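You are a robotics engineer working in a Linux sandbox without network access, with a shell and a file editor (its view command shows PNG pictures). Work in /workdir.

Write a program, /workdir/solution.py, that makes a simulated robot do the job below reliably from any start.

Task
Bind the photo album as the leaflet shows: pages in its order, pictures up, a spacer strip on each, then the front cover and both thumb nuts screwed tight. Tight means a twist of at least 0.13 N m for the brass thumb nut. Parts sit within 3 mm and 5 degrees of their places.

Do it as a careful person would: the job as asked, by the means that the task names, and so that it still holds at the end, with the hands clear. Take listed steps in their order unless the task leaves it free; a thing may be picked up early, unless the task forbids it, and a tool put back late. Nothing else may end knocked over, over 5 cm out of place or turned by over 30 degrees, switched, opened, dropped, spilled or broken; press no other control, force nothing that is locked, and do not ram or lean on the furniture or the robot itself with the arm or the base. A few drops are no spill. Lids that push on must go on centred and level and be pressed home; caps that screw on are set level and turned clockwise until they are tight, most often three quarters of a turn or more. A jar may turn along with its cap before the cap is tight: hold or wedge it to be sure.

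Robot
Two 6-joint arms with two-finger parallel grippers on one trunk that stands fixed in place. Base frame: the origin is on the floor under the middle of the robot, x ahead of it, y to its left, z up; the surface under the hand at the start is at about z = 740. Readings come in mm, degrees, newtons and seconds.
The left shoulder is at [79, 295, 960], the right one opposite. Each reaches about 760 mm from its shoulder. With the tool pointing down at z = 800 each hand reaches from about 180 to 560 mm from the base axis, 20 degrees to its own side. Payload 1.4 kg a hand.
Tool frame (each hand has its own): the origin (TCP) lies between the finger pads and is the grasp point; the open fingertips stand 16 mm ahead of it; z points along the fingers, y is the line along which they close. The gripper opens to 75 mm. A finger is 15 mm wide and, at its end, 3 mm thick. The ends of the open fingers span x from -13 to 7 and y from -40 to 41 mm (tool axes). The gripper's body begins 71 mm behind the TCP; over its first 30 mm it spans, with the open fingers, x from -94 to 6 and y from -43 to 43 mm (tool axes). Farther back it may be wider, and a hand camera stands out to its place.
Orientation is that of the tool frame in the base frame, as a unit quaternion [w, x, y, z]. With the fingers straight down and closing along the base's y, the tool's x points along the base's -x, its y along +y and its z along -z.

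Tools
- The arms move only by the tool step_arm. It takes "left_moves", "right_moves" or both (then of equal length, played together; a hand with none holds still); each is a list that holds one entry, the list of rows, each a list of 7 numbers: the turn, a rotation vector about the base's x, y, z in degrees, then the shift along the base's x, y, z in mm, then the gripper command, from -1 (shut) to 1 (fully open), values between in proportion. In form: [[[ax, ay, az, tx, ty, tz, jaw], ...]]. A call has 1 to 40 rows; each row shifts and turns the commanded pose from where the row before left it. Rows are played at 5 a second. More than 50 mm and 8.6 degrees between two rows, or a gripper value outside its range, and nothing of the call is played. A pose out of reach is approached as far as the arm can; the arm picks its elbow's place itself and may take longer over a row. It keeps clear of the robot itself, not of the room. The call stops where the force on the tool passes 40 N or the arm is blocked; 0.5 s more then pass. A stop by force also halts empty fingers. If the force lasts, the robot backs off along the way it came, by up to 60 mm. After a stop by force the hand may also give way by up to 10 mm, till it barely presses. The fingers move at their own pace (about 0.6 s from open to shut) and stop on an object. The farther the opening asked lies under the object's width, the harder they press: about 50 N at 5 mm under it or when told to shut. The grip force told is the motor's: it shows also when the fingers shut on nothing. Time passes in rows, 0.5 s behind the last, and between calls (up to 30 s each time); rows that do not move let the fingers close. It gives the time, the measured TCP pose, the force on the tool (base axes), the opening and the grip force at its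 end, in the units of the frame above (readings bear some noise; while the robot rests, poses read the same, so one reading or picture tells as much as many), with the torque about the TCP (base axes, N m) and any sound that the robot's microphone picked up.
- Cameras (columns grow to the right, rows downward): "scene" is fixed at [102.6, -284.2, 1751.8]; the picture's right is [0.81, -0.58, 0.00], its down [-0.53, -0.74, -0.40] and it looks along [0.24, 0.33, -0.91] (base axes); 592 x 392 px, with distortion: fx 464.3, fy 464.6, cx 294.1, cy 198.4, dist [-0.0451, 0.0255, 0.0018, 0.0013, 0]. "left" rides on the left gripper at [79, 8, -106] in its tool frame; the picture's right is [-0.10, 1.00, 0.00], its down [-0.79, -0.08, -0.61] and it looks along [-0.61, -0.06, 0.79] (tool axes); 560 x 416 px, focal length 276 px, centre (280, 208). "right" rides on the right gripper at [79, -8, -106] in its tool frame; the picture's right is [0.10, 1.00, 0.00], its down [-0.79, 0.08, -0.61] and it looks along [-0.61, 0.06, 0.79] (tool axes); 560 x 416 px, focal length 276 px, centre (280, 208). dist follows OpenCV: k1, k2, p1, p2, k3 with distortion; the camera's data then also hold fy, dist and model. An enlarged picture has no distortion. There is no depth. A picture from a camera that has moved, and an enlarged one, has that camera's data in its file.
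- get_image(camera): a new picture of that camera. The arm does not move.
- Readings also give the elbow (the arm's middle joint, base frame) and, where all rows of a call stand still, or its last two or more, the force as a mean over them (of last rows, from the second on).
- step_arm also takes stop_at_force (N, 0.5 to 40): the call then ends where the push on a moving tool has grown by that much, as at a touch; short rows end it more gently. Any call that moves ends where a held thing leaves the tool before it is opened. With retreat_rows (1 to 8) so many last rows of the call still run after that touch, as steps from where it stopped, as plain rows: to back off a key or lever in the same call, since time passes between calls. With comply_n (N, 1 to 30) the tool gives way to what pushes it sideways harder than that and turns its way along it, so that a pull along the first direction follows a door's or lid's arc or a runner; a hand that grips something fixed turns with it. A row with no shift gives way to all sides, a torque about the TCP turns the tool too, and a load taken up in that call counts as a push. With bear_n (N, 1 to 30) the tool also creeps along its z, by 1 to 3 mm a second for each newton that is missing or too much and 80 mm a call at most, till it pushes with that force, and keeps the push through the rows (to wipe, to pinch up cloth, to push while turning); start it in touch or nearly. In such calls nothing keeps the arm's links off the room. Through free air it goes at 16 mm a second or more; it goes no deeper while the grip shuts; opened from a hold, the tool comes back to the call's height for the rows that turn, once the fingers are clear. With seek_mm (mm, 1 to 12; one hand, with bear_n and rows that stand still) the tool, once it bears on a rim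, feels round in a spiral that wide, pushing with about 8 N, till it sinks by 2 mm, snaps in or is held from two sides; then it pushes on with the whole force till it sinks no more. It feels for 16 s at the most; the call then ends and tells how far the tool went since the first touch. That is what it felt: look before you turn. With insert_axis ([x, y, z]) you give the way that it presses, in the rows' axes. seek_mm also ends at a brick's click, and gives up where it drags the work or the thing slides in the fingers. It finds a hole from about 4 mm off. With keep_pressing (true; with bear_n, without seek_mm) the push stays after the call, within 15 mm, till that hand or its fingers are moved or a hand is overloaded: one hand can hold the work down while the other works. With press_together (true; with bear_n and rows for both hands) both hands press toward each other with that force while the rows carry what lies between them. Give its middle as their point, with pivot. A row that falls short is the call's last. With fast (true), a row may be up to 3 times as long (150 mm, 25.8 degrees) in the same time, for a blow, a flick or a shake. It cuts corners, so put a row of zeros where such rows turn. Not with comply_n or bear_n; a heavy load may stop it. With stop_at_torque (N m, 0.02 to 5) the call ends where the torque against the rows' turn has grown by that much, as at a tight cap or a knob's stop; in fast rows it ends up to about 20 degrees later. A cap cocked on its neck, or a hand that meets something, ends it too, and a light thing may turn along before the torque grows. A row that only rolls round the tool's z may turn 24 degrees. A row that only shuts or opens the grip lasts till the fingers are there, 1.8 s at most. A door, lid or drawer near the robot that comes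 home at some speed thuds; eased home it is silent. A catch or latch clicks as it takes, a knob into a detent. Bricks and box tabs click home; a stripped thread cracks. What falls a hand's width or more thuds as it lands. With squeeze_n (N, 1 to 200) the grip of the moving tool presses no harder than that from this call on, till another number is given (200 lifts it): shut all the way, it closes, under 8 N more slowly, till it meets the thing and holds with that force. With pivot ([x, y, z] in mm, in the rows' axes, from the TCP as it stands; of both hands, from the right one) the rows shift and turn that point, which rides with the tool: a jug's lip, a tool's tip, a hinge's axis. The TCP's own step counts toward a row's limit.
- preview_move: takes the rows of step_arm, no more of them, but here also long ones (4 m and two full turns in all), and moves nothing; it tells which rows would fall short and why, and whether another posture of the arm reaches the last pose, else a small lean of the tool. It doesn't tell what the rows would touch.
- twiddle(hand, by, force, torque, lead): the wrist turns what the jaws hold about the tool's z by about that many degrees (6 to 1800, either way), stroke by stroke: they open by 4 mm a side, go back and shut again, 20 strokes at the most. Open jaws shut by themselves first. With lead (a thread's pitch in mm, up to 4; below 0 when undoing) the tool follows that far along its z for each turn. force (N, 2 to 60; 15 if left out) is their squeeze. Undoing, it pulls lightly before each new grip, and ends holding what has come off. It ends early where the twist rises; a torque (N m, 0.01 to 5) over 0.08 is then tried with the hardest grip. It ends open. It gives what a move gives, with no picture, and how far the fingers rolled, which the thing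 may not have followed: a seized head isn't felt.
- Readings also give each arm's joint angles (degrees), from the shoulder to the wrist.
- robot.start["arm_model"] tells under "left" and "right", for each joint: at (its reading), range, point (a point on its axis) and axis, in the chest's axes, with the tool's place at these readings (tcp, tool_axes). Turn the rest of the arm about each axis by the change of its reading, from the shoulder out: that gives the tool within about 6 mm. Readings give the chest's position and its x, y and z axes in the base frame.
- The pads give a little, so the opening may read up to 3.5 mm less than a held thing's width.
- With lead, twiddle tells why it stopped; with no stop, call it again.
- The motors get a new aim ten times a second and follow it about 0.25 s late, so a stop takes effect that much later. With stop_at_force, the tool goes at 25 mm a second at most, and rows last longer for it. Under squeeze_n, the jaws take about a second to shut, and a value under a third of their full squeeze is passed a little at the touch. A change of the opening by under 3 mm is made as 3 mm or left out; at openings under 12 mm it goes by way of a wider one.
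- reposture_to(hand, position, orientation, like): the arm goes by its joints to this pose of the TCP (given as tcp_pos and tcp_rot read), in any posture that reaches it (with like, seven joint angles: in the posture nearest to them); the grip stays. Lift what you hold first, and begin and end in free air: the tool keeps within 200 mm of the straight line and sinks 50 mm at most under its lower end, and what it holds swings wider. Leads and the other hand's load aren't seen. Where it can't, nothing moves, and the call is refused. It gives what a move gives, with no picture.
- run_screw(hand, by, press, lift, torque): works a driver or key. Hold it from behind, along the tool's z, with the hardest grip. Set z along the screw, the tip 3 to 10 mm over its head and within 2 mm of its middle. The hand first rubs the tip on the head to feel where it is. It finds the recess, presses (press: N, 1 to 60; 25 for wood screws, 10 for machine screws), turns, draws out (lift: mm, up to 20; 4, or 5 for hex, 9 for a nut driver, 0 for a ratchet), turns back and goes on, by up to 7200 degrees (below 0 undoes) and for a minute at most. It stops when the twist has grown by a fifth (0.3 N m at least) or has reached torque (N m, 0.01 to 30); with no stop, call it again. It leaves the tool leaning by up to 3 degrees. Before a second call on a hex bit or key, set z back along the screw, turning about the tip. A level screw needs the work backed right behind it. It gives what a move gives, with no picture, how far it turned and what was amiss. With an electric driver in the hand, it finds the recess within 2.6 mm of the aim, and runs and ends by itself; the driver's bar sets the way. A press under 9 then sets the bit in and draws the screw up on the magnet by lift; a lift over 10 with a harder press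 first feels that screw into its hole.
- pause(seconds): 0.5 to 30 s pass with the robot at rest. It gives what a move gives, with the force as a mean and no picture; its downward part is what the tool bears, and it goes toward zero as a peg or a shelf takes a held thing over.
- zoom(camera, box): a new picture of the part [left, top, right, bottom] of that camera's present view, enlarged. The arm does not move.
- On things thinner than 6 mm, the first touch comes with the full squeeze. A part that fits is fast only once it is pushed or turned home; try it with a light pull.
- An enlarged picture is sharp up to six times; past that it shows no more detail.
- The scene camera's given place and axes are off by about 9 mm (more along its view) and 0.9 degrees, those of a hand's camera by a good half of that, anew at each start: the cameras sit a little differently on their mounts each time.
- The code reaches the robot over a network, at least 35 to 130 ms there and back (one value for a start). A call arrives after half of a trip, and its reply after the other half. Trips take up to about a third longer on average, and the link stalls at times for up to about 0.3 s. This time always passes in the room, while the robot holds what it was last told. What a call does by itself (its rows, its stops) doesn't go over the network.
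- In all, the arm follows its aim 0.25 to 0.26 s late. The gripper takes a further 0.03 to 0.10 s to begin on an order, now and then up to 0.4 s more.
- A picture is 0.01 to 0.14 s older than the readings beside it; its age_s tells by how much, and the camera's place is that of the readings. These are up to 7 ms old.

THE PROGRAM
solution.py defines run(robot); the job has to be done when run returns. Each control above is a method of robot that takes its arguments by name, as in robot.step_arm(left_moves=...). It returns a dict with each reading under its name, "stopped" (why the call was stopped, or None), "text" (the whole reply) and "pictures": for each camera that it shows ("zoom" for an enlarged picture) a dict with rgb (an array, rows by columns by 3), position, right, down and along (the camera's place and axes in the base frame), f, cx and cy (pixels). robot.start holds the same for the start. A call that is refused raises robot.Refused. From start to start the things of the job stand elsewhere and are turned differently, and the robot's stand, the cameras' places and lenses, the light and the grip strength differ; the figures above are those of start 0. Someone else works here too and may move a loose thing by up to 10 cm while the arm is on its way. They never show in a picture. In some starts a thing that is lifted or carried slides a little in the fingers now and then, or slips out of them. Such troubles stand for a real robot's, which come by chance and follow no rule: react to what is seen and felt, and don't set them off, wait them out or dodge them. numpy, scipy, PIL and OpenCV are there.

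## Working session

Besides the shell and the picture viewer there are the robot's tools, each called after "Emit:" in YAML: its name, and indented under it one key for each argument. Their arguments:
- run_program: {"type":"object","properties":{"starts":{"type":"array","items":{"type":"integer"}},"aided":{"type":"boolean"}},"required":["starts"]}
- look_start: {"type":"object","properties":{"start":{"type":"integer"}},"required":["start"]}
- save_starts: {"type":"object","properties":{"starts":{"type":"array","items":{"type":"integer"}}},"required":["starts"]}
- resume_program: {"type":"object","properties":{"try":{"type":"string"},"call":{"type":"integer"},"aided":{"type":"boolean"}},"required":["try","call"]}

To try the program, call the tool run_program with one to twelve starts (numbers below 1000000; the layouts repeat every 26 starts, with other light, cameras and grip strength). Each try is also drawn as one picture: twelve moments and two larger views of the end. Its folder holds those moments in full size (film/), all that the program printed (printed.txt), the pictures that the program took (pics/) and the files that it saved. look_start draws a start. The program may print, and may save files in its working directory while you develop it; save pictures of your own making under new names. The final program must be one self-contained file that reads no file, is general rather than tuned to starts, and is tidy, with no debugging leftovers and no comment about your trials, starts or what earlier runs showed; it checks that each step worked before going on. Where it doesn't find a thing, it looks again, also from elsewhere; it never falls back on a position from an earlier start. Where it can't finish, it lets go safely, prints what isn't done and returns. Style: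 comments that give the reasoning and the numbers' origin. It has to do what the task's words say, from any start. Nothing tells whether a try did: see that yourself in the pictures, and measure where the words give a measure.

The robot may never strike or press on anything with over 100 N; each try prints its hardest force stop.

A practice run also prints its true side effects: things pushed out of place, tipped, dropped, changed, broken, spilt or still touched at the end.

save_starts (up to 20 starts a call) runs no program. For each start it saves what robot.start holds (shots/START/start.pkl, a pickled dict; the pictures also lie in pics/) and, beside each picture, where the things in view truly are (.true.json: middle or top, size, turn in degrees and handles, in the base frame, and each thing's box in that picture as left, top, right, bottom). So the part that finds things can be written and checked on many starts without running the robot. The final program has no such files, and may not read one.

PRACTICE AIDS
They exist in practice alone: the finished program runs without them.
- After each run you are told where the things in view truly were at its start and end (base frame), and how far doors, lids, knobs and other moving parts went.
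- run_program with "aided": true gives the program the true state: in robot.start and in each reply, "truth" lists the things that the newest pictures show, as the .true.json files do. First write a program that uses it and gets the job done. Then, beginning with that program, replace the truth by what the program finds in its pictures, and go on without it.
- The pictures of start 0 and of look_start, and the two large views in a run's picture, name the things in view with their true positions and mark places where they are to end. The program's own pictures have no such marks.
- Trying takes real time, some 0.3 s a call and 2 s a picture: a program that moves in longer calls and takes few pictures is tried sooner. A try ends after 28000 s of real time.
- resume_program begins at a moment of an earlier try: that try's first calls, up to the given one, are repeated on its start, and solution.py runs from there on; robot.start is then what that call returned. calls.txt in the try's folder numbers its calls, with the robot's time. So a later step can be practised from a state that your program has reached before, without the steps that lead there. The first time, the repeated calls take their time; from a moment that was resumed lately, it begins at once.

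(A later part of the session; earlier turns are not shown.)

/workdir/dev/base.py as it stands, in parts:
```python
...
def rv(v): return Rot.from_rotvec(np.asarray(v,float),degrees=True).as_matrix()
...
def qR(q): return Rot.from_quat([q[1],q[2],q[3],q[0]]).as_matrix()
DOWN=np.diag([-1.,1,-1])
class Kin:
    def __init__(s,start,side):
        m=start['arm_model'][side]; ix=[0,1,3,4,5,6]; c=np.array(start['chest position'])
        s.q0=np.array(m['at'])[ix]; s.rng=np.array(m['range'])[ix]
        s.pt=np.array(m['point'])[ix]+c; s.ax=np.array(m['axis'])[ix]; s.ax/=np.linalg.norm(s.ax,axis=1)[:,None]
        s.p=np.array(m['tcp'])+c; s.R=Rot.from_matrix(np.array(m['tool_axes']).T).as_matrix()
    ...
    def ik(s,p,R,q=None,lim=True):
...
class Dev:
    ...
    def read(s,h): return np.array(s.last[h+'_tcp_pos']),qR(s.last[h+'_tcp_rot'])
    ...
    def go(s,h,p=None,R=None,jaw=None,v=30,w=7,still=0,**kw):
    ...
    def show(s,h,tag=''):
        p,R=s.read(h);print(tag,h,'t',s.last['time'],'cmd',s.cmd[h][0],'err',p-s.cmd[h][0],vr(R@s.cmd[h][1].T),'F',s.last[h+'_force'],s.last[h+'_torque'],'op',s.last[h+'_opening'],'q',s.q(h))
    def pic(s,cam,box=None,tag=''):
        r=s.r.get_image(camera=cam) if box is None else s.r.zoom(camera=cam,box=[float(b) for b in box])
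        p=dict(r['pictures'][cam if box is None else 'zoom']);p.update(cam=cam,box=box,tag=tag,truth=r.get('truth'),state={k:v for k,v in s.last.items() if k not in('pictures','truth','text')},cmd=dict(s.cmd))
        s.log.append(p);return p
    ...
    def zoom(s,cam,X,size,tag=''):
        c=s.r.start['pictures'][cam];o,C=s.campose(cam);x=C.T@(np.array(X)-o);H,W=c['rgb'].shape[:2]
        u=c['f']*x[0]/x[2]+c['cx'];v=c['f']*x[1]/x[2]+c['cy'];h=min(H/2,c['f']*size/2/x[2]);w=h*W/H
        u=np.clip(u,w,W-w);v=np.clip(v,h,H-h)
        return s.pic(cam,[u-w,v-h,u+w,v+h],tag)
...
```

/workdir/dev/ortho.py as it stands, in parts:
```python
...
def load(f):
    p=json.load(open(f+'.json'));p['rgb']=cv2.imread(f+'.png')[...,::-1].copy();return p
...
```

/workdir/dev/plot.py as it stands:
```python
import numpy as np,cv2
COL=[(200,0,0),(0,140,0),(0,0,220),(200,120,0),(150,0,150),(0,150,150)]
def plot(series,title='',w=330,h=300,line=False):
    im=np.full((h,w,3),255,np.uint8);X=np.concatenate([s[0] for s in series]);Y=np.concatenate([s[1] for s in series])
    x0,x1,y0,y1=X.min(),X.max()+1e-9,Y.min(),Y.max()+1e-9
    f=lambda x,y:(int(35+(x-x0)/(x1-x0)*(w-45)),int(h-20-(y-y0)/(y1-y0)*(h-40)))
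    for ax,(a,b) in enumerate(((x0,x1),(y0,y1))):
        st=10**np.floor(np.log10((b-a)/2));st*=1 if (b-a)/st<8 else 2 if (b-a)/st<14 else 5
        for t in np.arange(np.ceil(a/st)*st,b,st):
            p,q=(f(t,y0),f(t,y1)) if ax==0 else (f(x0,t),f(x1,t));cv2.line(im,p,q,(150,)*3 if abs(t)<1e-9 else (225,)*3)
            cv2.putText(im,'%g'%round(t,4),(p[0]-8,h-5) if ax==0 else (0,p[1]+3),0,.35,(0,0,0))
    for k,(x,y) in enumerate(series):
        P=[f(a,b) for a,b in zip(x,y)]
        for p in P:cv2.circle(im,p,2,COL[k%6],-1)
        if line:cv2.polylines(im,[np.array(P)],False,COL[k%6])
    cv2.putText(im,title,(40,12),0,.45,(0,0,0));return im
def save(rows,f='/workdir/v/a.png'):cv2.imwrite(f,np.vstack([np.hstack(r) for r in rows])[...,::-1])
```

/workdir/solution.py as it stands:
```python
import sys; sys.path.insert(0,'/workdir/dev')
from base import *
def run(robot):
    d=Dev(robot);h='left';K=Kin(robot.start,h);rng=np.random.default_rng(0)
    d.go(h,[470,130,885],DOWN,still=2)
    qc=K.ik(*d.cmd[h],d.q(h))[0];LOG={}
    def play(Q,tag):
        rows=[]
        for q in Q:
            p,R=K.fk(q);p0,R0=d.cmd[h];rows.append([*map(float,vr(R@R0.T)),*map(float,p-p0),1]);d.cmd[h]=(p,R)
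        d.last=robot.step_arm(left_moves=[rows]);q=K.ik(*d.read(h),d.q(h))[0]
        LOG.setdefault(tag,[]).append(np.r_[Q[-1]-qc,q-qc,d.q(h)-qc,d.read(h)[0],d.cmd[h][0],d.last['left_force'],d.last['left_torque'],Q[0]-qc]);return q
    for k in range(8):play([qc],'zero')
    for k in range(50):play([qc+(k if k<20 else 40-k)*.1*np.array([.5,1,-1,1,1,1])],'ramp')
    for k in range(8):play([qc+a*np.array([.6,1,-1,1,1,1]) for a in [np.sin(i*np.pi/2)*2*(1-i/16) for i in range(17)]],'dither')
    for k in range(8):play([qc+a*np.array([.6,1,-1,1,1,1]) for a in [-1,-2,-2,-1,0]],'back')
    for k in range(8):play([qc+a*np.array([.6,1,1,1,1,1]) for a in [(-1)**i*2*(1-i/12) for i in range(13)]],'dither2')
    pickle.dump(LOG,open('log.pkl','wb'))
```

View /workdir/v/a.png

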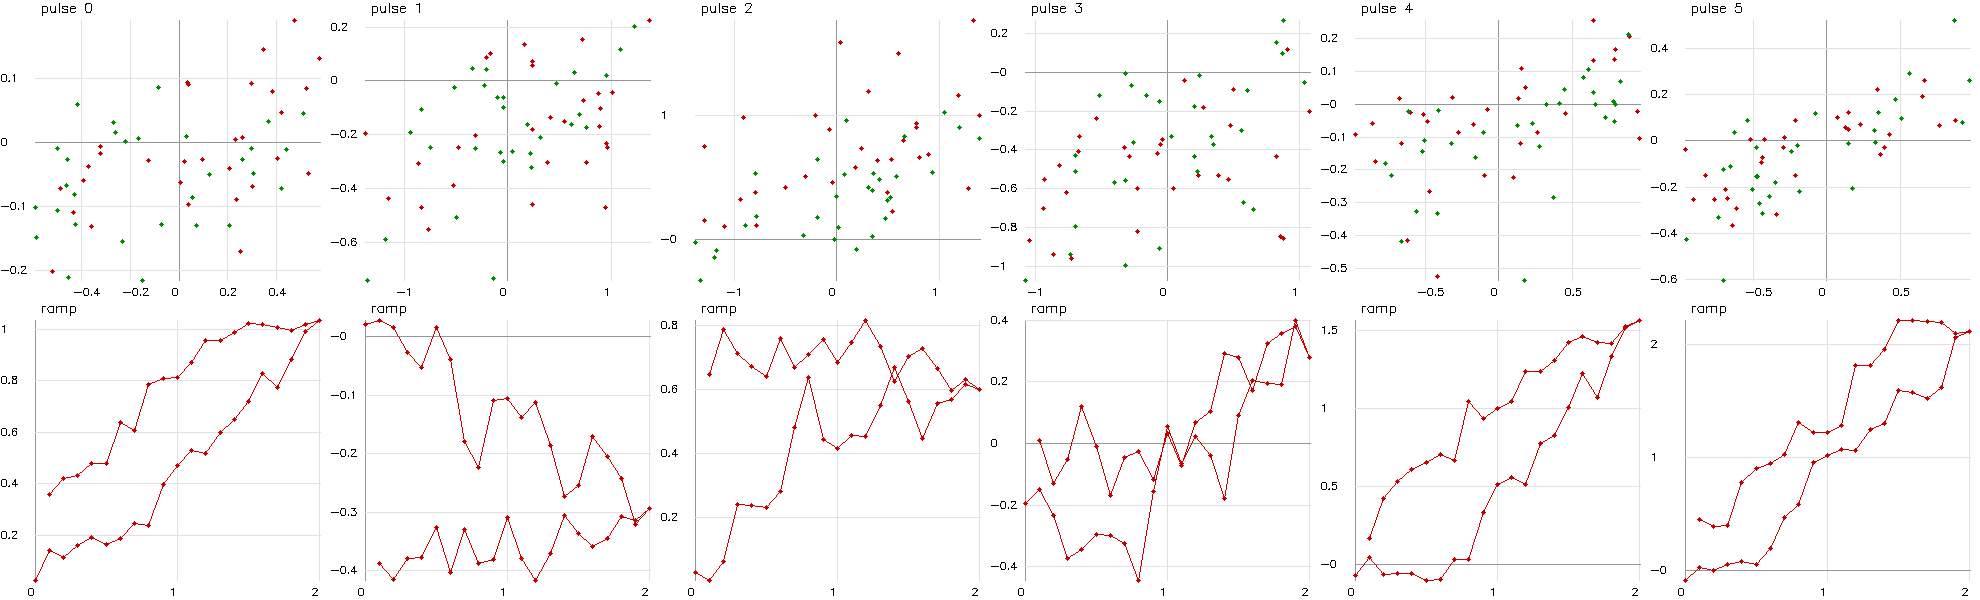

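```bash
cd /workdir; sed -i 's/np.array(\[.6,1,1,1,1,1\]) for a in \[(-1)\*\*i\*2/np.array([.6,1,-1,1,1,1]) for a in [(-1)**i*2/' solution.py
```

```text
(no output)
```

Emit:
run_program:
  starts: [4]
  aided: true

```text
start 4: the program ran to its end; ended at 121 s after 83 calls; force stops 0; side effects: none; picture: runs/008_start4/film.png
truly, at the start (base frame, mm): pink album page middle [530.0, -216.0, 826.0], turned 90.0 degrees; brown spacer strip middle [505.0, 300.0, 760.0], turned -90.0 degrees; yellow album page middle [380.0, -146.0, 826.0], turned 90.0 degrees; brown spacer strip middle [505.0, 240.0, 760.0], turned -90.0 degrees; green album page middle [530.0, -286.0, 826.0], turned 90.0 degrees; brown spacer strip middle [505.0, 180.0, 760.0], turned -90.0 degrees; orange album page middle [530.0, -146.0, 826.0], turned 90.0 degrees; brown spacer strip middle [370.0, 305.0, 760.0], turned -90.0 degrees; purple album page middle [380.0, -216.0, 826.0], turned 90.0 degrees; brown spacer strip middle [370.0, 250.0, 760.0], turned -90.0 degrees; album front cover middle [380.0, -290.0, 826.0], turned -48.0 degrees; brass thumb nut middle [355.0, 185.0, 752.0], turned 90.0 degrees; brass thumb nut middle [373.0, 125.0, 752.0], turned 110.0 degrees; album back cover middle [485.0, 45.0, 802.0], turned -90.0 degrees; bookbinding project board middle [455.0, 0.0, 762.0], turned -90.0 degrees; keepsake box middle [465.0, -735.0, 755.0], turned -90.0 degrees
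truly, at the end (base frame, mm): pink album page middle [530.0, -216.0, 826.0], turned 90.0 degrees; brown spacer strip middle [505.0, 300.0, 760.0], turned -90.0 degrees; yellow album page middle [380.0, -146.0, 826.0], turned 90.0 degrees; brown spacer strip middle [505.0, 240.0, 760.0], turned -90.0 degrees; green album page middle [530.0, -286.0, 826.0], turned 90.0 degrees; brown spacer strip middle [505.0, 180.0, 760.0], turned -90.0 degrees; orange album page middle [530.0, -146.0, 826.0], turned 90.0 degrees; brown spacer strip middle [370.0, 305.0, 760.0], turned -90.0 degrees; purple album page middle [380.0, -216.0, 826.0], turned 90.0 degrees; brown spacer strip middle [370.0, 250.0, 760.0], turned -90.0 degrees; album front cover middle [380.0, -290.0, 826.0], turned -48.0 degrees; brass thumb nut middle [355.0, 185.0, 752.0], turned 90.0 degrees; brass thumb nut middle [373.0, 125.0, 752.0], turned 110.0 degrees; album back cover middle [485.0, 45.0, 802.0], turned -90.0 degrees; bookbinding project board middle [455.0, 0.0, 762.0], turned -90.0 degrees; photo album leaflet middle [799.0, 33.0, 873.0], turned -89.0 degrees
```

```bash
cd /workdir/dev; python3 -c "
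from plot import *
import pickle
np.set_printoptions(precision=2,suppress=True,linewidth=170)
rows=[]
for s in(4,):
  L=pickle.load(open(f'../runs/008_start{s}/log.pkl','rb'));R=np.array(L['ramp'])
  rows.append([plot([(R[:,j],R[:,6+j]),(R[:,j],R[:,12+j])],'ramp',line=True) for j in range(6)])
  for t in('zero','dither','back','dither2'):
    X=np.array(L[t]);print(t,X[1:,6:12].mean(0),X[1:,6:12].std(0),X[1:,18:21].std(0))
    if s==4 and t in('zero','back'):print(X[:,np.r_[6:12,18:21,24:27]])
save(rows)"
```

```text
zero [-0.28 -0.27 -0.01 -0.2  -0.31 -0.51] [0.01 0.03 0.05 0.02 0.   0.01] [0.05 0.07 0.  ]
[[ -0.3   -0.31   0.06  -0.23  -0.31  -0.52 471.6  131.3  887.    -3.9    1.4   -0.5 ]
 [ -0.29  -0.3    0.04  -0.22  -0.31  -0.51 471.6  131.2  887.    -3.5    2.5   -0.3 ]
 [ -0.29  -0.3    0.04  -0.22  -0.31  -0.51 471.6  131.2  887.    -4.     0.9   -1.2 ]
 [ -0.29  -0.3    0.04  -0.22  -0.31  -0.51 471.6  131.2  887.    -3.     1.7   -1.6 ]
 [ -0.28  -0.29   0.01  -0.21  -0.31  -0.5  471.6  131.1  887.    -4.3    1.7   -0.5 ]
 [ -0.28  -0.25  -0.05  -0.18  -0.31  -0.51 471.7  131.1  887.    -3.5    2.2   -1.2 ]
 [ -0.28  -0.25  -0.05  -0.18  -0.31  -0.51 471.7  131.1  887.    -2.6    1.7   -1.4 ]
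 [ -0.27  -0.24  -0.08  -0.17  -0.31  -0.5  471.7  131.   887.    -3.8    1.8   -1.1 ]]
dither [ 0.01  0.01  0.18 -0.14  0.02 -0.  ] [0.07 0.22 0.32 0.27 0.14 0.16] [0.49 0.46 1.56]
back [-0.28 -0.55 -0.    0.01 -0.25 -0.43] [0.07 0.2  0.29 0.18 0.11 0.11] [0.4  0.47 0.72]
[[ -0.23  -0.54  -0.08  -0.22  -0.3   -0.46 472.2  130.5  889.2    1.4   -0.4    0.3 ]
 [ -0.23  -0.2   -0.3    0.06  -0.21  -0.57 471.6  131.1  887.7   -5.7    2.    -1.  ]
 [ -0.22  -0.5   -0.31   0.27  -0.17  -0.56 471.2  131.3  890.1   -1.1    1.1    0.6 ]
 [ -0.35  -0.4   -0.3    0.26  -0.21  -0.35 471.4  132.   889.3   -5.     1.9    0.  ]
 [ -0.27  -0.78   0.4   -0.17  -0.17  -0.49 470.7  131.8  889.2   -4.1    1.3   -1.2 ]
 [ -0.18  -0.52   0.05  -0.01  -0.31  -0.29 470.7  130.5  888.7   -3.8    2.4   -0.6 ]
 [ -0.34  -0.63   0.08  -0.15  -0.23  -0.34 471.8  131.7  889.3   -4.2    1.7   -0.2 ]
 [ -0.37  -0.83   0.37  -0.2   -0.49  -0.37 471.   131.5  889.8   -3.1    1.6   -0.3 ]]
dither2 [ 0.07  0.27 -0.56  0.34  0.03 -0.04] [0.04 0.22 0.3  0.23 0.06 0.09] [0.24 0.27 1.69]
```

View /workdir/v/a.png

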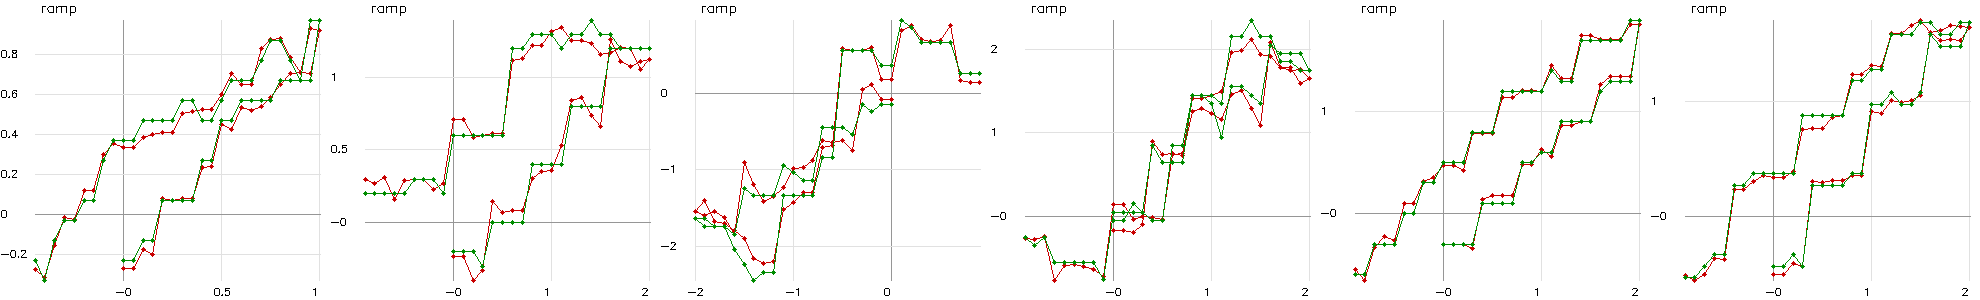

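```bash
cd /workdir; cat > solution.py <<'E'
import sys; sys.path.insert(0,'/workdir/dev')
from base import *
def run(robot):
    d=Dev(robot);h='left'
    d.go(h,[330,400,1000]);d.pic(h)
    d.pic(h,[170,150,250,210]);d.pic(h,[330,145,410,205])
    R=np.array([[0,1,0],[0,0,1],[1,0,0.]]).T
    R=rv([0,0,-35])@R
    d.go(h,[480,60,1100],R,jaw=-.5,still=3);d.show(h)
    p,R1=d.read(h)
    d.zoom('scene',p+R1@[-20,0,-130],260);d.zoom('scene',p+R1@[-20,0,-30],110)
    R=R@rv([0,0,90])
    if R[2,0]>0:R=R@rv([0,0,180])
    d.go(h,None,R,still=3);d.show(h);p,R1=d.read(h)
    d.zoom('scene',p+R1@[-20,0,-130],260);d.zoom('scene',p+R1@[-20,0,-30],110)
    d.save()
E
```

```text
(no output)
```

Emit:
run_program:
  starts: [4]
  aided: true

```text
start 4: the program ran to its end; ended at 12 s after 10 calls; force stops 0; side effects: none; picture: runs/009_start4/film.png
truly, at the start (base frame, mm): pink album page middle [530.0, -216.0, 826.0], turned 90.0 degrees; brown spacer strip middle [505.0, 300.0, 760.0], turned -90.0 degrees; yellow album page middle [380.0, -146.0, 826.0], turned 90.0 degrees; brown spacer strip middle [505.0, 240.0, 760.0], turned -90.0 degrees; green album page middle [530.0, -286.0, 826.0], turned 90.0 degrees; brown spacer strip middle [505.0, 180.0, 760.0], turned -90.0 degrees; orange album page middle [530.0, -146.0, 826.0], turned 90.0 degrees; brown spacer strip middle [370.0, 305.0, 760.0], turned -90.0 degrees; purple album page middle [380.0, -216.0, 826.0], turned 90.0 degrees; brown spacer strip middle [370.0, 250.0, 760.0], turned -90.0 degrees; album front cover middle [380.0, -290.0, 826.0], turned -48.0 degrees; brass thumb nut middle [355.0, 185.0, 752.0], turned 90.0 degrees; brass thumb nut middle [373.0, 125.0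, 752.0], turned 110.0 degrees; album back cover middle [485.0, 45.0, 802.0], turned -90.0 degrees; bookbinding project board middle [455.0, 0.0, 762.0], turned -90.0 degrees; keepsake box middle [465.0, -735.0, 755.0], turned -90.0 degrees
truly, at the end (base frame, mm): pink album page middle [530.0, -216.0, 826.0], turned 90.0 degrees; brown spacer strip middle [505.0, 300.0, 760.0], turned -90.0 degrees; yellow album page middle [380.0, -146.0, 826.0], turned 90.0 degrees; brown spacer strip middle [505.0, 240.0, 760.0], turned -90.0 degrees; green album page middle [530.0, -286.0, 826.0], turned 90.0 degrees; brown spacer strip middle [505.0, 180.0, 760.0], turned -90.0 degrees; orange album page middle [530.0, -146.0, 826.0], turned 90.0 degrees; brown spacer strip middle [370.0, 305.0, 760.0], turned -90.0 degrees; purple album page middle [380.0, -216.0, 826.0], turned 90.0 degrees; brown spacer strip middle [370.0, 250.0, 760.0], turned -90.0 degrees; album front cover middle [380.0, -290.0, 826.0], turned -48.0 degrees; brass thumb nut middle [355.0, 185.0, 752.0], turned 90.0 degrees; brass thumb nut middle [373.0, 125.0, 752.0], turned 110.0 degrees; album back cover middle [485.0, 45.0, 802.0], turned -90.0 degrees; bookbinding project board middle [455.0, 0.0, 762.0], turned -90.0 degrees; photo album leaflet middle [799.0, 33.0, 873.0], turned -89.0 degrees
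 left t 7.5 cmd [ 480.   60. 1100.] err [-4.3  1.3 -3.3] [0.46 0.7  0.2 ] F [-1.2, 0.1, 0.0] [0.01, 0.01, -0.01] op 19.0 q [ 35.3  -0.5 133.7 -42.5  90.4 -90. ]
 left t 11.6 cmd [ 480.   60. 1100.] err [-1.3 -0.5 -4.6] [ 0.56  0.16 -0.08] F [-0.4, -0.6, -0.9] [-0.02, -0.06, 0.03] op 19.0 q [ 27.2  -3.2 126.  -32.3  82.1  -0.5]
```

```bash
cd /workdir/dev; cat > t.py <<'E'
from base import *
L=pickle.load(open('../runs/009_start4/log.pkl','rb'))
def ortho(p,ax,off,z0,z1,a0,a1,S,g):
    t=np.array(p['state']['left_tcp_pos']);R=qR(p['state']['left_tcp_rot'])
    Z,A=np.meshgrid(np.arange(z0,z1,1/S),np.arange(a0,a1,1/S));P=np.zeros(Z.shape+(3,));P[...,2]=Z;P[...,ax]=A;P[...,1-ax]=off
    c=(P@R.T+t-p['position'])@np.array([p['right'],p['down'],p['along']]).T
    w=cv2.remap(p['rgb'],(p['f']*c[...,0]/c[...,2]+p['cx']-.5).astype('f4'),(p['f']*c[...,1]/c[...,2]+p['cy']-.5).astype('f4'),cv2.INTER_CUBIC)
    w=(255*(w/255)**.6).astype('u1')
    for z in range(z0,z1,g):
        cv2.putText(w,str(z),((z-z0)*S-8,10),0,.3,(255,0,0))
        for a in range(a0,a1,g):cv2.circle(w,((z-z0)*S,(a-a0)*S),1,(0,255,0),-1);cv2.putText(w,str(a),(0,(a-a0)*S+3),0,.3,(255,0,0))
    return w
r1=np.hstack([ortho(L[3],0,0,-300,60,-140,120,2,20),ortho(L[4],0,10,-140,40,-100,30,4,10),cv2.resize(L[1]['rgb'],(700,520))[:,100:600]])
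r2=np.hstack([ortho(L[5],1,-44,-300,60,-140,120,2,20),ortho(L[6],1,-20,-140,40,-70,60,4,10),cv2.resize(L[2]['rgb'],(700,520))[:,100:600]])
cv2.imwrite('../v/a.png',np.vstack([r1,r2])[...,::-1])
E
python3 t.py
```

```text
(no output)
```

View /workdir/v/a.png

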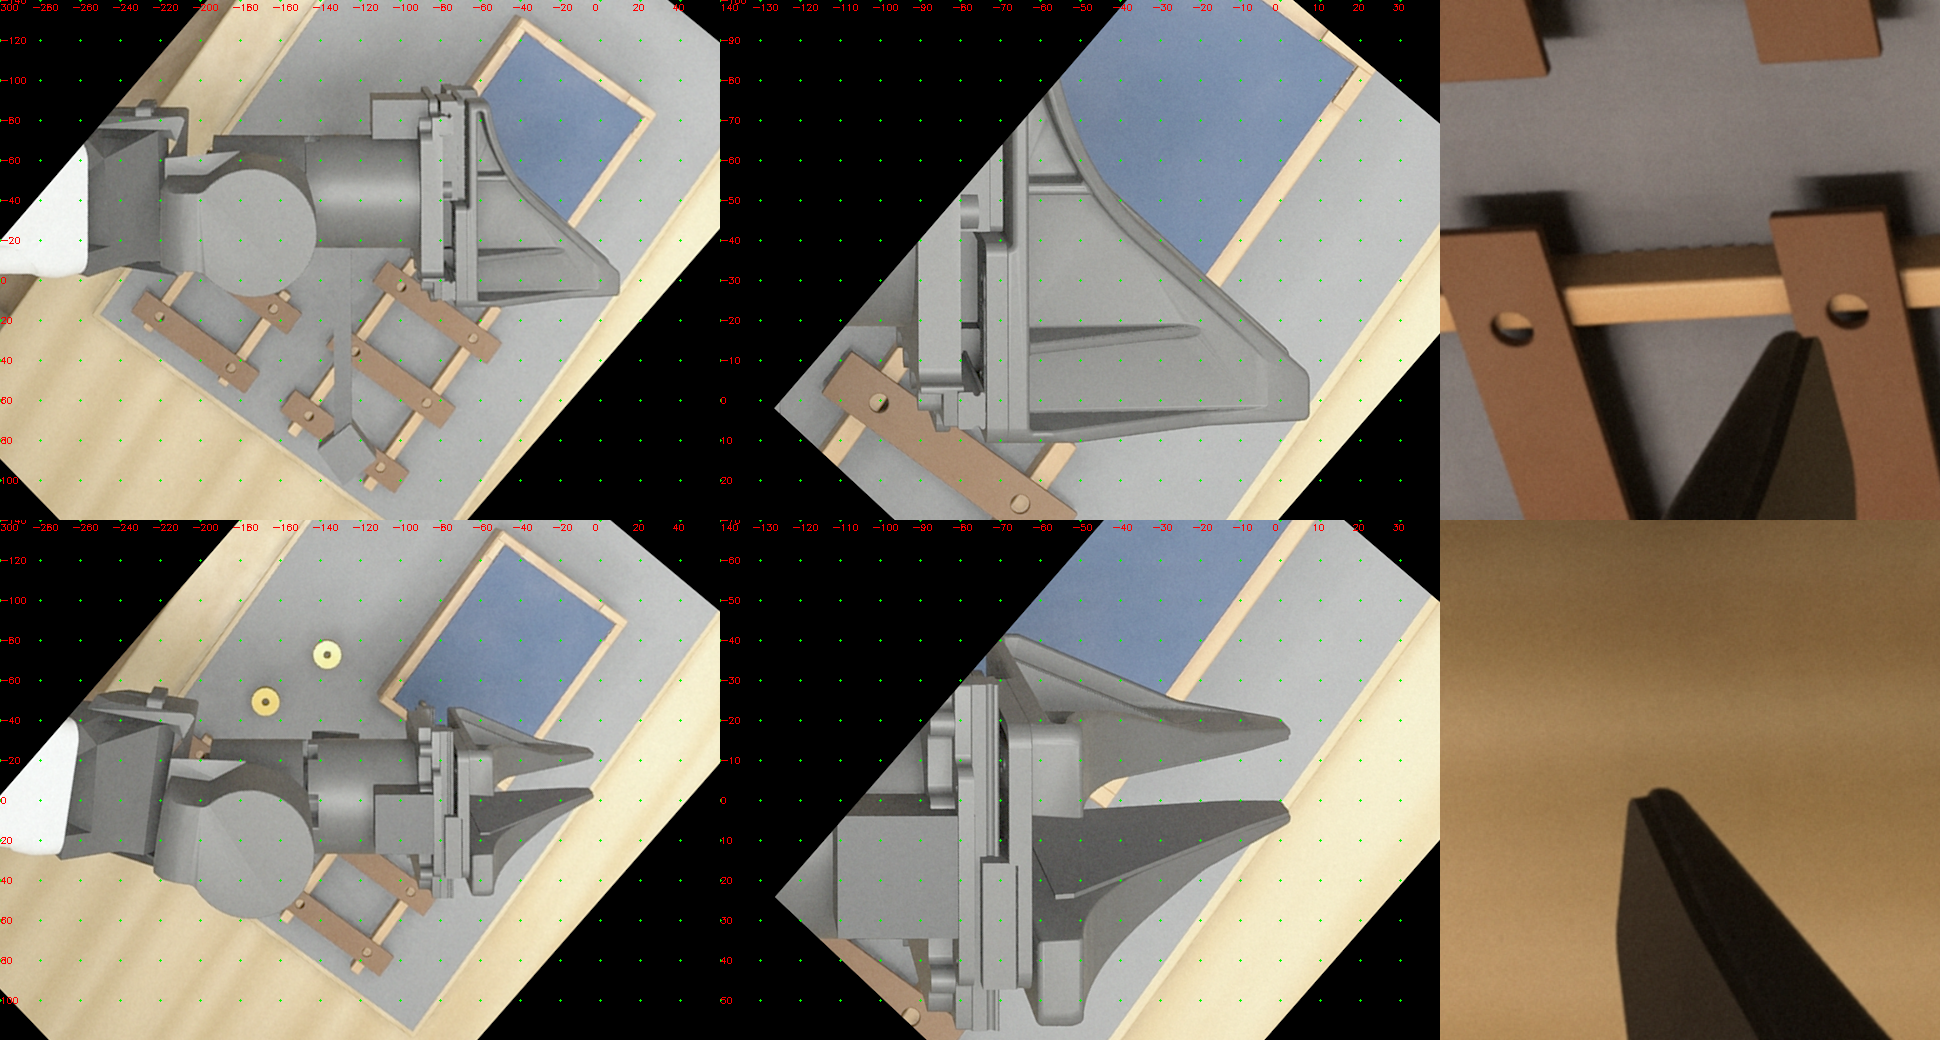

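```bash
cd /workdir; cat > solution.py <<'E'
import sys; sys.path.insert(0,'/workdir/dev')
from base import *
def run(robot):
    d=Dev(robot);h='left'
    d.go(h,[470,130,870],DOWN,still=2)
    for st in [[0,.25,0]]*22+[[0,-.25,0]]*22+[[.25,0,0]]*16+[[0,0,-.5]]*24:
        d.go(h,d.cmd[h][0]+st);d.pic(h,[170,60,330,180])
    d.save()
E
```

```text
(no output)
```

Emit:
run_program:
  starts: [4]
  aided: true

```text
start 4: the program ran to its end; ended at 81 s after 169 calls; force stops 0; side effects: none; picture: runs/010_start4/film.png
truly, at the start (base frame, mm): pink album page middle [530.0, -216.0, 826.0], turned 90.0 degrees; brown spacer strip middle [505.0, 300.0, 760.0], turned -90.0 degrees; yellow album page middle [380.0, -146.0, 826.0], turned 90.0 degrees; brown spacer strip middle [505.0, 240.0, 760.0], turned -90.0 degrees; green album page middle [530.0, -286.0, 826.0], turned 90.0 degrees; brown spacer strip middle [505.0, 180.0, 760.0], turned -90.0 degrees; orange album page middle [530.0, -146.0, 826.0], turned 90.0 degrees; brown spacer strip middle [370.0, 305.0, 760.0], turned -90.0 degrees; purple album page middle [380.0, -216.0, 826.0], turned 90.0 degrees; brown spacer strip middle [370.0, 250.0, 760.0], turned -90.0 degrees; album front cover middle [380.0, -290.0, 826.0], turned -48.0 degrees; brass thumb nut middle [355.0, 185.0, 752.0], turned 90.0 degrees; brass thumb nut middle [373.0, 125.0, 752.0], turned 110.0 degrees; album back cover middle [485.0, 45.0, 802.0], turned -90.0 degrees; bookbinding project board middle [455.0, 0.0, 762.0], turned -90.0 degrees; keepsake box middle [465.0, -735.0, 755.0], turned -90.0 degrees
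truly, at the end (base frame, mm): pink album page middle [530.0, -216.0, 826.0], turned 90.0 degrees; brown spacer strip middle [505.0, 300.0, 760.0], turned -90.0 degrees; yellow album page middle [380.0, -146.0, 826.0], turned 90.0 degrees; brown spacer strip middle [505.0, 240.0, 760.0], turned -90.0 degrees; green album page middle [530.0, -286.0, 826.0], turned 90.0 degrees; brown spacer strip middle [505.0, 180.0, 760.0], turned -90.0 degrees; orange album page middle [530.0, -146.0, 826.0], turned 90.0 degrees; brown spacer strip middle [370.0, 305.0, 760.0], turned -90.0 degrees; purple album page middle [380.0, -216.0, 826.0], turned 90.0 degrees; brown spacer strip middle [370.0, 250.0, 760.0], turned -90.0 degrees; album front cover middle [380.0, -290.0, 826.0], turned -48.0 degrees; brass thumb nut middle [355.0, 185.0, 752.0], turned 90.0 degrees; brass thumb nut middle [373.0, 125.0, 752.0], turned 110.0 degrees; album back cover middle [485.0, 45.0, 802.0], turned -90.0 degrees; bookbinding project board middle [455.0, 0.0, 762.0], turned -90.0 degrees; photo album leaflet middle [799.0, 33.0, 873.0], turned -89.0 degrees
```

```bash
cd /workdir/dev; cat > t.py <<'E'
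from base import *
from plot import *
L=pickle.load(open('../runs/010_start4/log.pkl','rb'));K=Kin(pickle.load(open('../shots/4/start.pkl','rb')),'left')
C=np.array([p['cmd']['left'][0] for p in L]);P=np.array([p['state']['left_tcp_pos'] for p in L]);R=[qR(p['state']['left_tcp_rot']) for p in L];k=np.arange(len(L))
U=[]
for p in L:
    I=p['rgb'].astype(float);m=((I[...,0]-I[...,2])>30)&(I[...,2]<.42*I[...,0]);n,l,st,c=cv2.connectedComponentsWithStats(m.astype('u1'));U.append(c[1+st[1:,4].argmax()])
U=np.array(U);p=L[0];Cc=np.array([p['right'],p['down'],p['along']]).T;X=p['position']+Cc@np.r_[(U[0]-[p['cx'],p['cy']])/p['f'],1]*175
Ec=R[0].T@Cc;Eo=R[0].T@(p['position']-P[0]);V=np.array([(r@Ec).T@(X-t-r@Eo) for r,t in zip(R,P)]);V=V[:,:2]/V[:,2:]*175;U=(U-[p['cx'],p['cy']])/p['f']*175
Q=np.array([K.ik(a,b)[0] for a,b in zip(P,R)]);QC=np.array([K.ik(a,DOWN)[0] for a in C]);QR=np.array([p['state']['left_joint angles'] for p in L])[:,[0,1,3,4,5,6]]
save([[plot([(k,C[:,j]),(k,P[:,j])],'xyz'[j],line=True) for j in range(3)]+[plot([(k,U[:,j]),(k,V[:,j])],'seen / read',line=True) for j in range(2)]+[cv2.resize(p['rgb'],(330,300))],[plot([(k,QC[:,j]),(k,Q[:,j]),(k,QR[:,j])],'q',line=True) for j in range(6)]])
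E
python3 t.py
```

```text
(no output)
```

View /workdir/v/a.png

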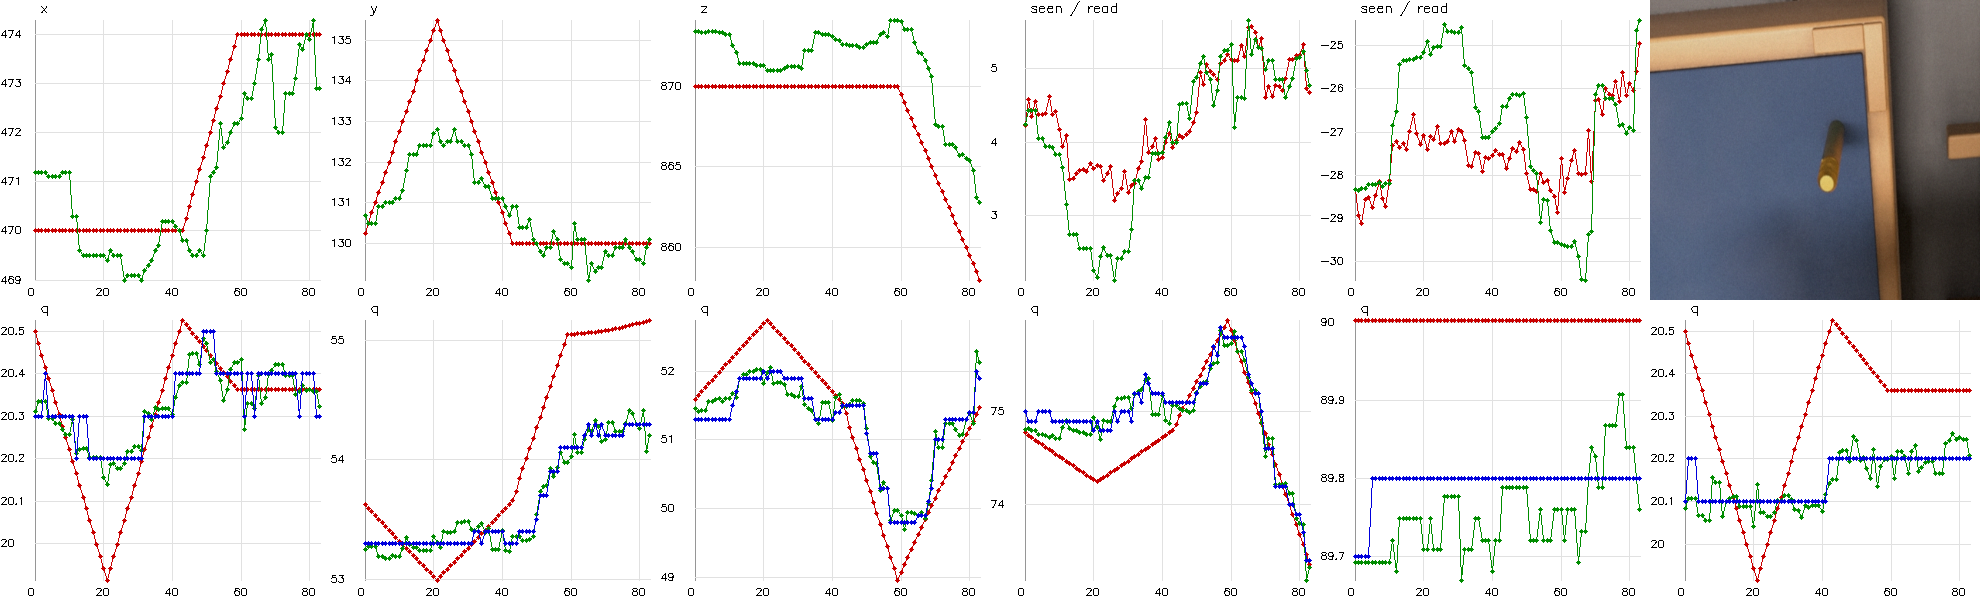

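```bash
cd /workdir/dev; cat > t.py <<'E'
from base import *
st=pickle.load(open('../shots/4/start.pkl','rb'));KL=Kin(st,'left');KR=Kin(st,'right')
import json
print(sorted(set((lambda t:(t[0]+105,t[1]+335))([x for x in json.load(open(f'../shots/{s}/pics/000_scene.true.json'))['things'] if 'front' in x['name']][0]['centre'])+(s,) for s in range(26))))
def ok(K,p,R):
    q,e=K.ik(np.array(p,float),R,np.array([20,40,70,50,90,0.]));m=np.minimum(q-K.rng[:,0],K.rng[:,1]-q)
    return e<.5 and m.min()>4 and q[2]>28
def rngs(v):return f'{min(v)}..{max(v)}' if v else '-'
for A in((435,45),(435,95),(485,-5),(485,145),(535,-5),(535,95)):
    A=np.array([*A,0]);print(A)
    T=range(-10,50,5)
    print(' spacer place',rngs([t for t in T if ok(KL,A+[0,64,860],rv([0,-t,0])@DOWN)]),'pick',[rngs([t for t in T if all(ok(KL,A+[x,y,z],rv([0,-t,0])@DOWN) for z in(770,830))]) for x,y in((20,135),(20,255),(-115,205),(-115,260))])
    print(' page pick',[rngs([t for t in T if all(ok(KR,A+[x-15,y,z],rv([0,-t,0])@DOWN) for z in(890,935))]) for x in(45,-105) for y in(-195,-265,-335)])
    for th in(0,15,25,35):
        o=[]
        for al in range(0,36,3):
            P=rv([-al,0,0]);R=rv([90-al,0,0])@rv([0,-th,0])@DOWN
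            if ok(KR,A+[0,64,818]+P@[-15,-128,0],R):o.append(al)
        print('  th',th,'alpha',rngs(o),end='')
    print()
    for x in(-33,33):print(' nut',x,[(t,rngs([y for y in range(-150,110,10) if ok(KL,A+[x,64,835],rv([0,0,y])@rv([0,-t,0])@DOWN)]),sum(ok(KL,A+[x,64,835],rv([0,0,y])@rv([0,-t,0])@DOWN) for y in range(-150,110,10))) for t in(0,10,15,20,25,30,40)])
E
python3 t.py
```

```text
[(435.0, 45.0, 0), (435.0, 45.0, 9), (435.0, 45.0, 11), (435.0, 45.0, 18), (435.0, 95.0, 3), (435.0, 95.0, 23), (485.0, -5.0, 1), (485.0, -5.0, 13), (485.0, -5.0, 17), (485.0, 45.0, 4), (485.0, 45.0, 12), (485.0, 45.0, 20), (485.0, 45.0, 24), (485.0, 95.0, 15), (485.0, 95.0, 16), (485.0, 145.0, 19), (535.0, -55.0, 8), (535.0, -5.0, 5), (535.0, -5.0, 7), (535.0, 45.0, 2), (535.0, 45.0, 6), (535.0, 45.0, 10), (535.0, 45.0, 14), (535.0, 45.0, 22), (535.0, 95.0, 21), (535.0, 95.0, 25)]
[435  45   0]
 spacer place -10..45 pick ['-10..45', '-10..45', '-10..45', '-10..40']
 page pick ['5..45', '0..45', '0..45', '-10..45', '-10..45', '-10..45']
  th 0 alpha 3..33  th 15 alpha 6..33  th 25 alpha 9..33  th 35 alpha 12..33
 nut -33 [(0, '-140..90', np.int64(24)), (10, '-140..80', np.int64(23)), (15, '-140..80', np.int64(23)), (20, '-130..80', np.int64(22)), (25, '-130..70', np.int64(21)), (30, '-130..70', np.int64(21)), (40, '-120..60', np.int64(19))]
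 nut 33 [(0, '-140..90', np.int64(24)), (10, '-140..90', np.int64(24)), (15, '-130..80', np.int64(22)), (20, '-130..80', np.int64(22)), (25, '-130..80', np.int64(22)), (30, '-130..80', np.int64(22)), (40, '-120..70', np.int64(20))]
[435  95   0]
 spacer place -10..45 pick ['-10..45', '-10..45', '-10..40', '-10..45']
 page pick ['5..45', '5..45', '0..45', '-10..45', '-10..45', '-10..45']
  th 0 alpha 0..33  th 15 alpha 3..33  th 25 alpha 9..33  th 35 alpha 12..33
 nut -33 [(0, '-140..90', np.int64(24)), (10, '-130..90', np.int64(23)), (15, '-130..90', np.int64(23)), (20, '-130..80', np.int64(22)), (25, '-120..80', np.int64(21)), (30, '-120..80', np.int64(21)), (40, '-120..70', np.int64(20))]
 nut 33 [(0, '-130..100', np.int64(24)), (10, '-130..90', np.int64(23)), (15, '-130..90', np.int64(23)), (20, '-120..90', np.int64(22)), (25, '-120..80', np.int64(21)), (30, '-120..80', np.int64(21)), (40, '-110..80', np.int64(20))]
[485  -5   0]
 spacer place 5..45 pick ['0..45', '-5..45', '-10..45', '-10..45']
 page pick ['10..45', '10..45', '10..45', '-10..45', '-10..45', '-10..45']
  th 0 alpha 0..33  th 15 alpha 3..33  th 25 alpha 6..33  th 35 alpha 9..33
 nut -33 [(0, '-150..80', np.int64(24)), (10, '-140..80', np.int64(23)), (15, '-140..80', np.int64(23)), (20, '-140..70', np.int64(22)), (25, '-140..70', np.int64(22)), (30, '-130..70', np.int64(21)), (40, '-130..60', np.int64(20))]
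 nut 33 [(0, '-140..90', np.int64(6)), (10, '-130..70', np.int64(7)), (15, '-110..60', np.int64(18)), (20, '-110..60', np.int64(18)), (25, '-110..60', np.int64(18)), (30, '-110..50', np.int64(17)), (40, '-110..50', np.int64(17))]
[485 145   0]
 spacer place -5..45 pick ['-5..45', '0..45', '-10..45', '-10..45']
 page pick ['20..45', '15..45', '10..45', '-5..45', '-10..45', '-10..45']
  th 0 alpha 0..33  th 15 alpha 0..33  th 25 alpha 0..33  th 35 alpha 3..33
 nut -33 [(0, '-130..100', np.int64(24)), (10, '-120..100', np.int64(23)), (15, '-120..100', np.int64(23)), (20, '-120..90', np.int64(22)), (25, '-120..90', np.int64(22)), (30, '-110..90', np.int64(21)), (40, '-110..80', np.int64(20))]
 nut 33 [(0, '-130..100', np.int64(24)), (10, '-120..100', np.int64(23)), (15, '-120..100', np.int64(23)), (20, '-120..90', np.int64(22)), (25, '-110..90', np.int64(21)), (30, '-110..90', np.int64(21)), (40, '-100..80', np.int64(19))]
[535  -5   0]
 spacer place 20..45 pick ['15..45', '10..45', '-10..45', '-10..45']
 page pick ['20..45', '20..45', '20..45', '-5..45', '-5..45', '-5..45']
  th 0 alpha 0..33  th 15 alpha 0..33  th 25 alpha 0..33  th 35 alpha 3..33
 nut -33 [(0, '-140..80', np.int64(8)), (10, '-140..80', np.int64(23)), (15, '-140..80', np.int64(23)), (20, '-130..70', np.int64(21)), (25, '-120..60', np.int64(19)), (30, '-120..60', np.int64(19)), (40, '-110..60', np.int64(18))]
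 nut 33 [(0, '-', np.int64(0)), (10, '-', np.int64(0)), (15, '-', np.int64(0)), (20, '-', np.int64(0)), (25, '-70..10', np.int64(9)), (30, '-80..30', np.int64(12)), (40, '-90..40', np.int64(14))]
[535  95   0]
 spacer place 10..45 pick ['10..45', '10..45', '-10..45', '-10..45']
 page pick ['25..45', '20..45', '20..45', '0..45', '-5..45', '-5..45']
  th 0 alpha 0..33  th 15 alpha 0..33  th 25 alpha 0..33  th 35 alpha 0..33
 nut -33 [(0, '-130..100', np.int64(24)), (10, '-130..90', np.int64(23)), (15, '-130..90', np.int64(23)), (20, '-120..90', np.int64(22)), (25, '-120..90', np.int64(22)), (30, '-120..80', np.int64(21)), (40, '-110..80', np.int64(20))]
 nut 33 [(0, '-130..100', np.int64(4)), (10, '-', np.int64(0)), (15, '-70..40', np.int64(12)), (20, '-90..60', np.int64(16)), (25, '-90..60', np.int64(16)), (30, '-90..60', np.int64(16)), (40, '-90..60', np.int64(16))]
```

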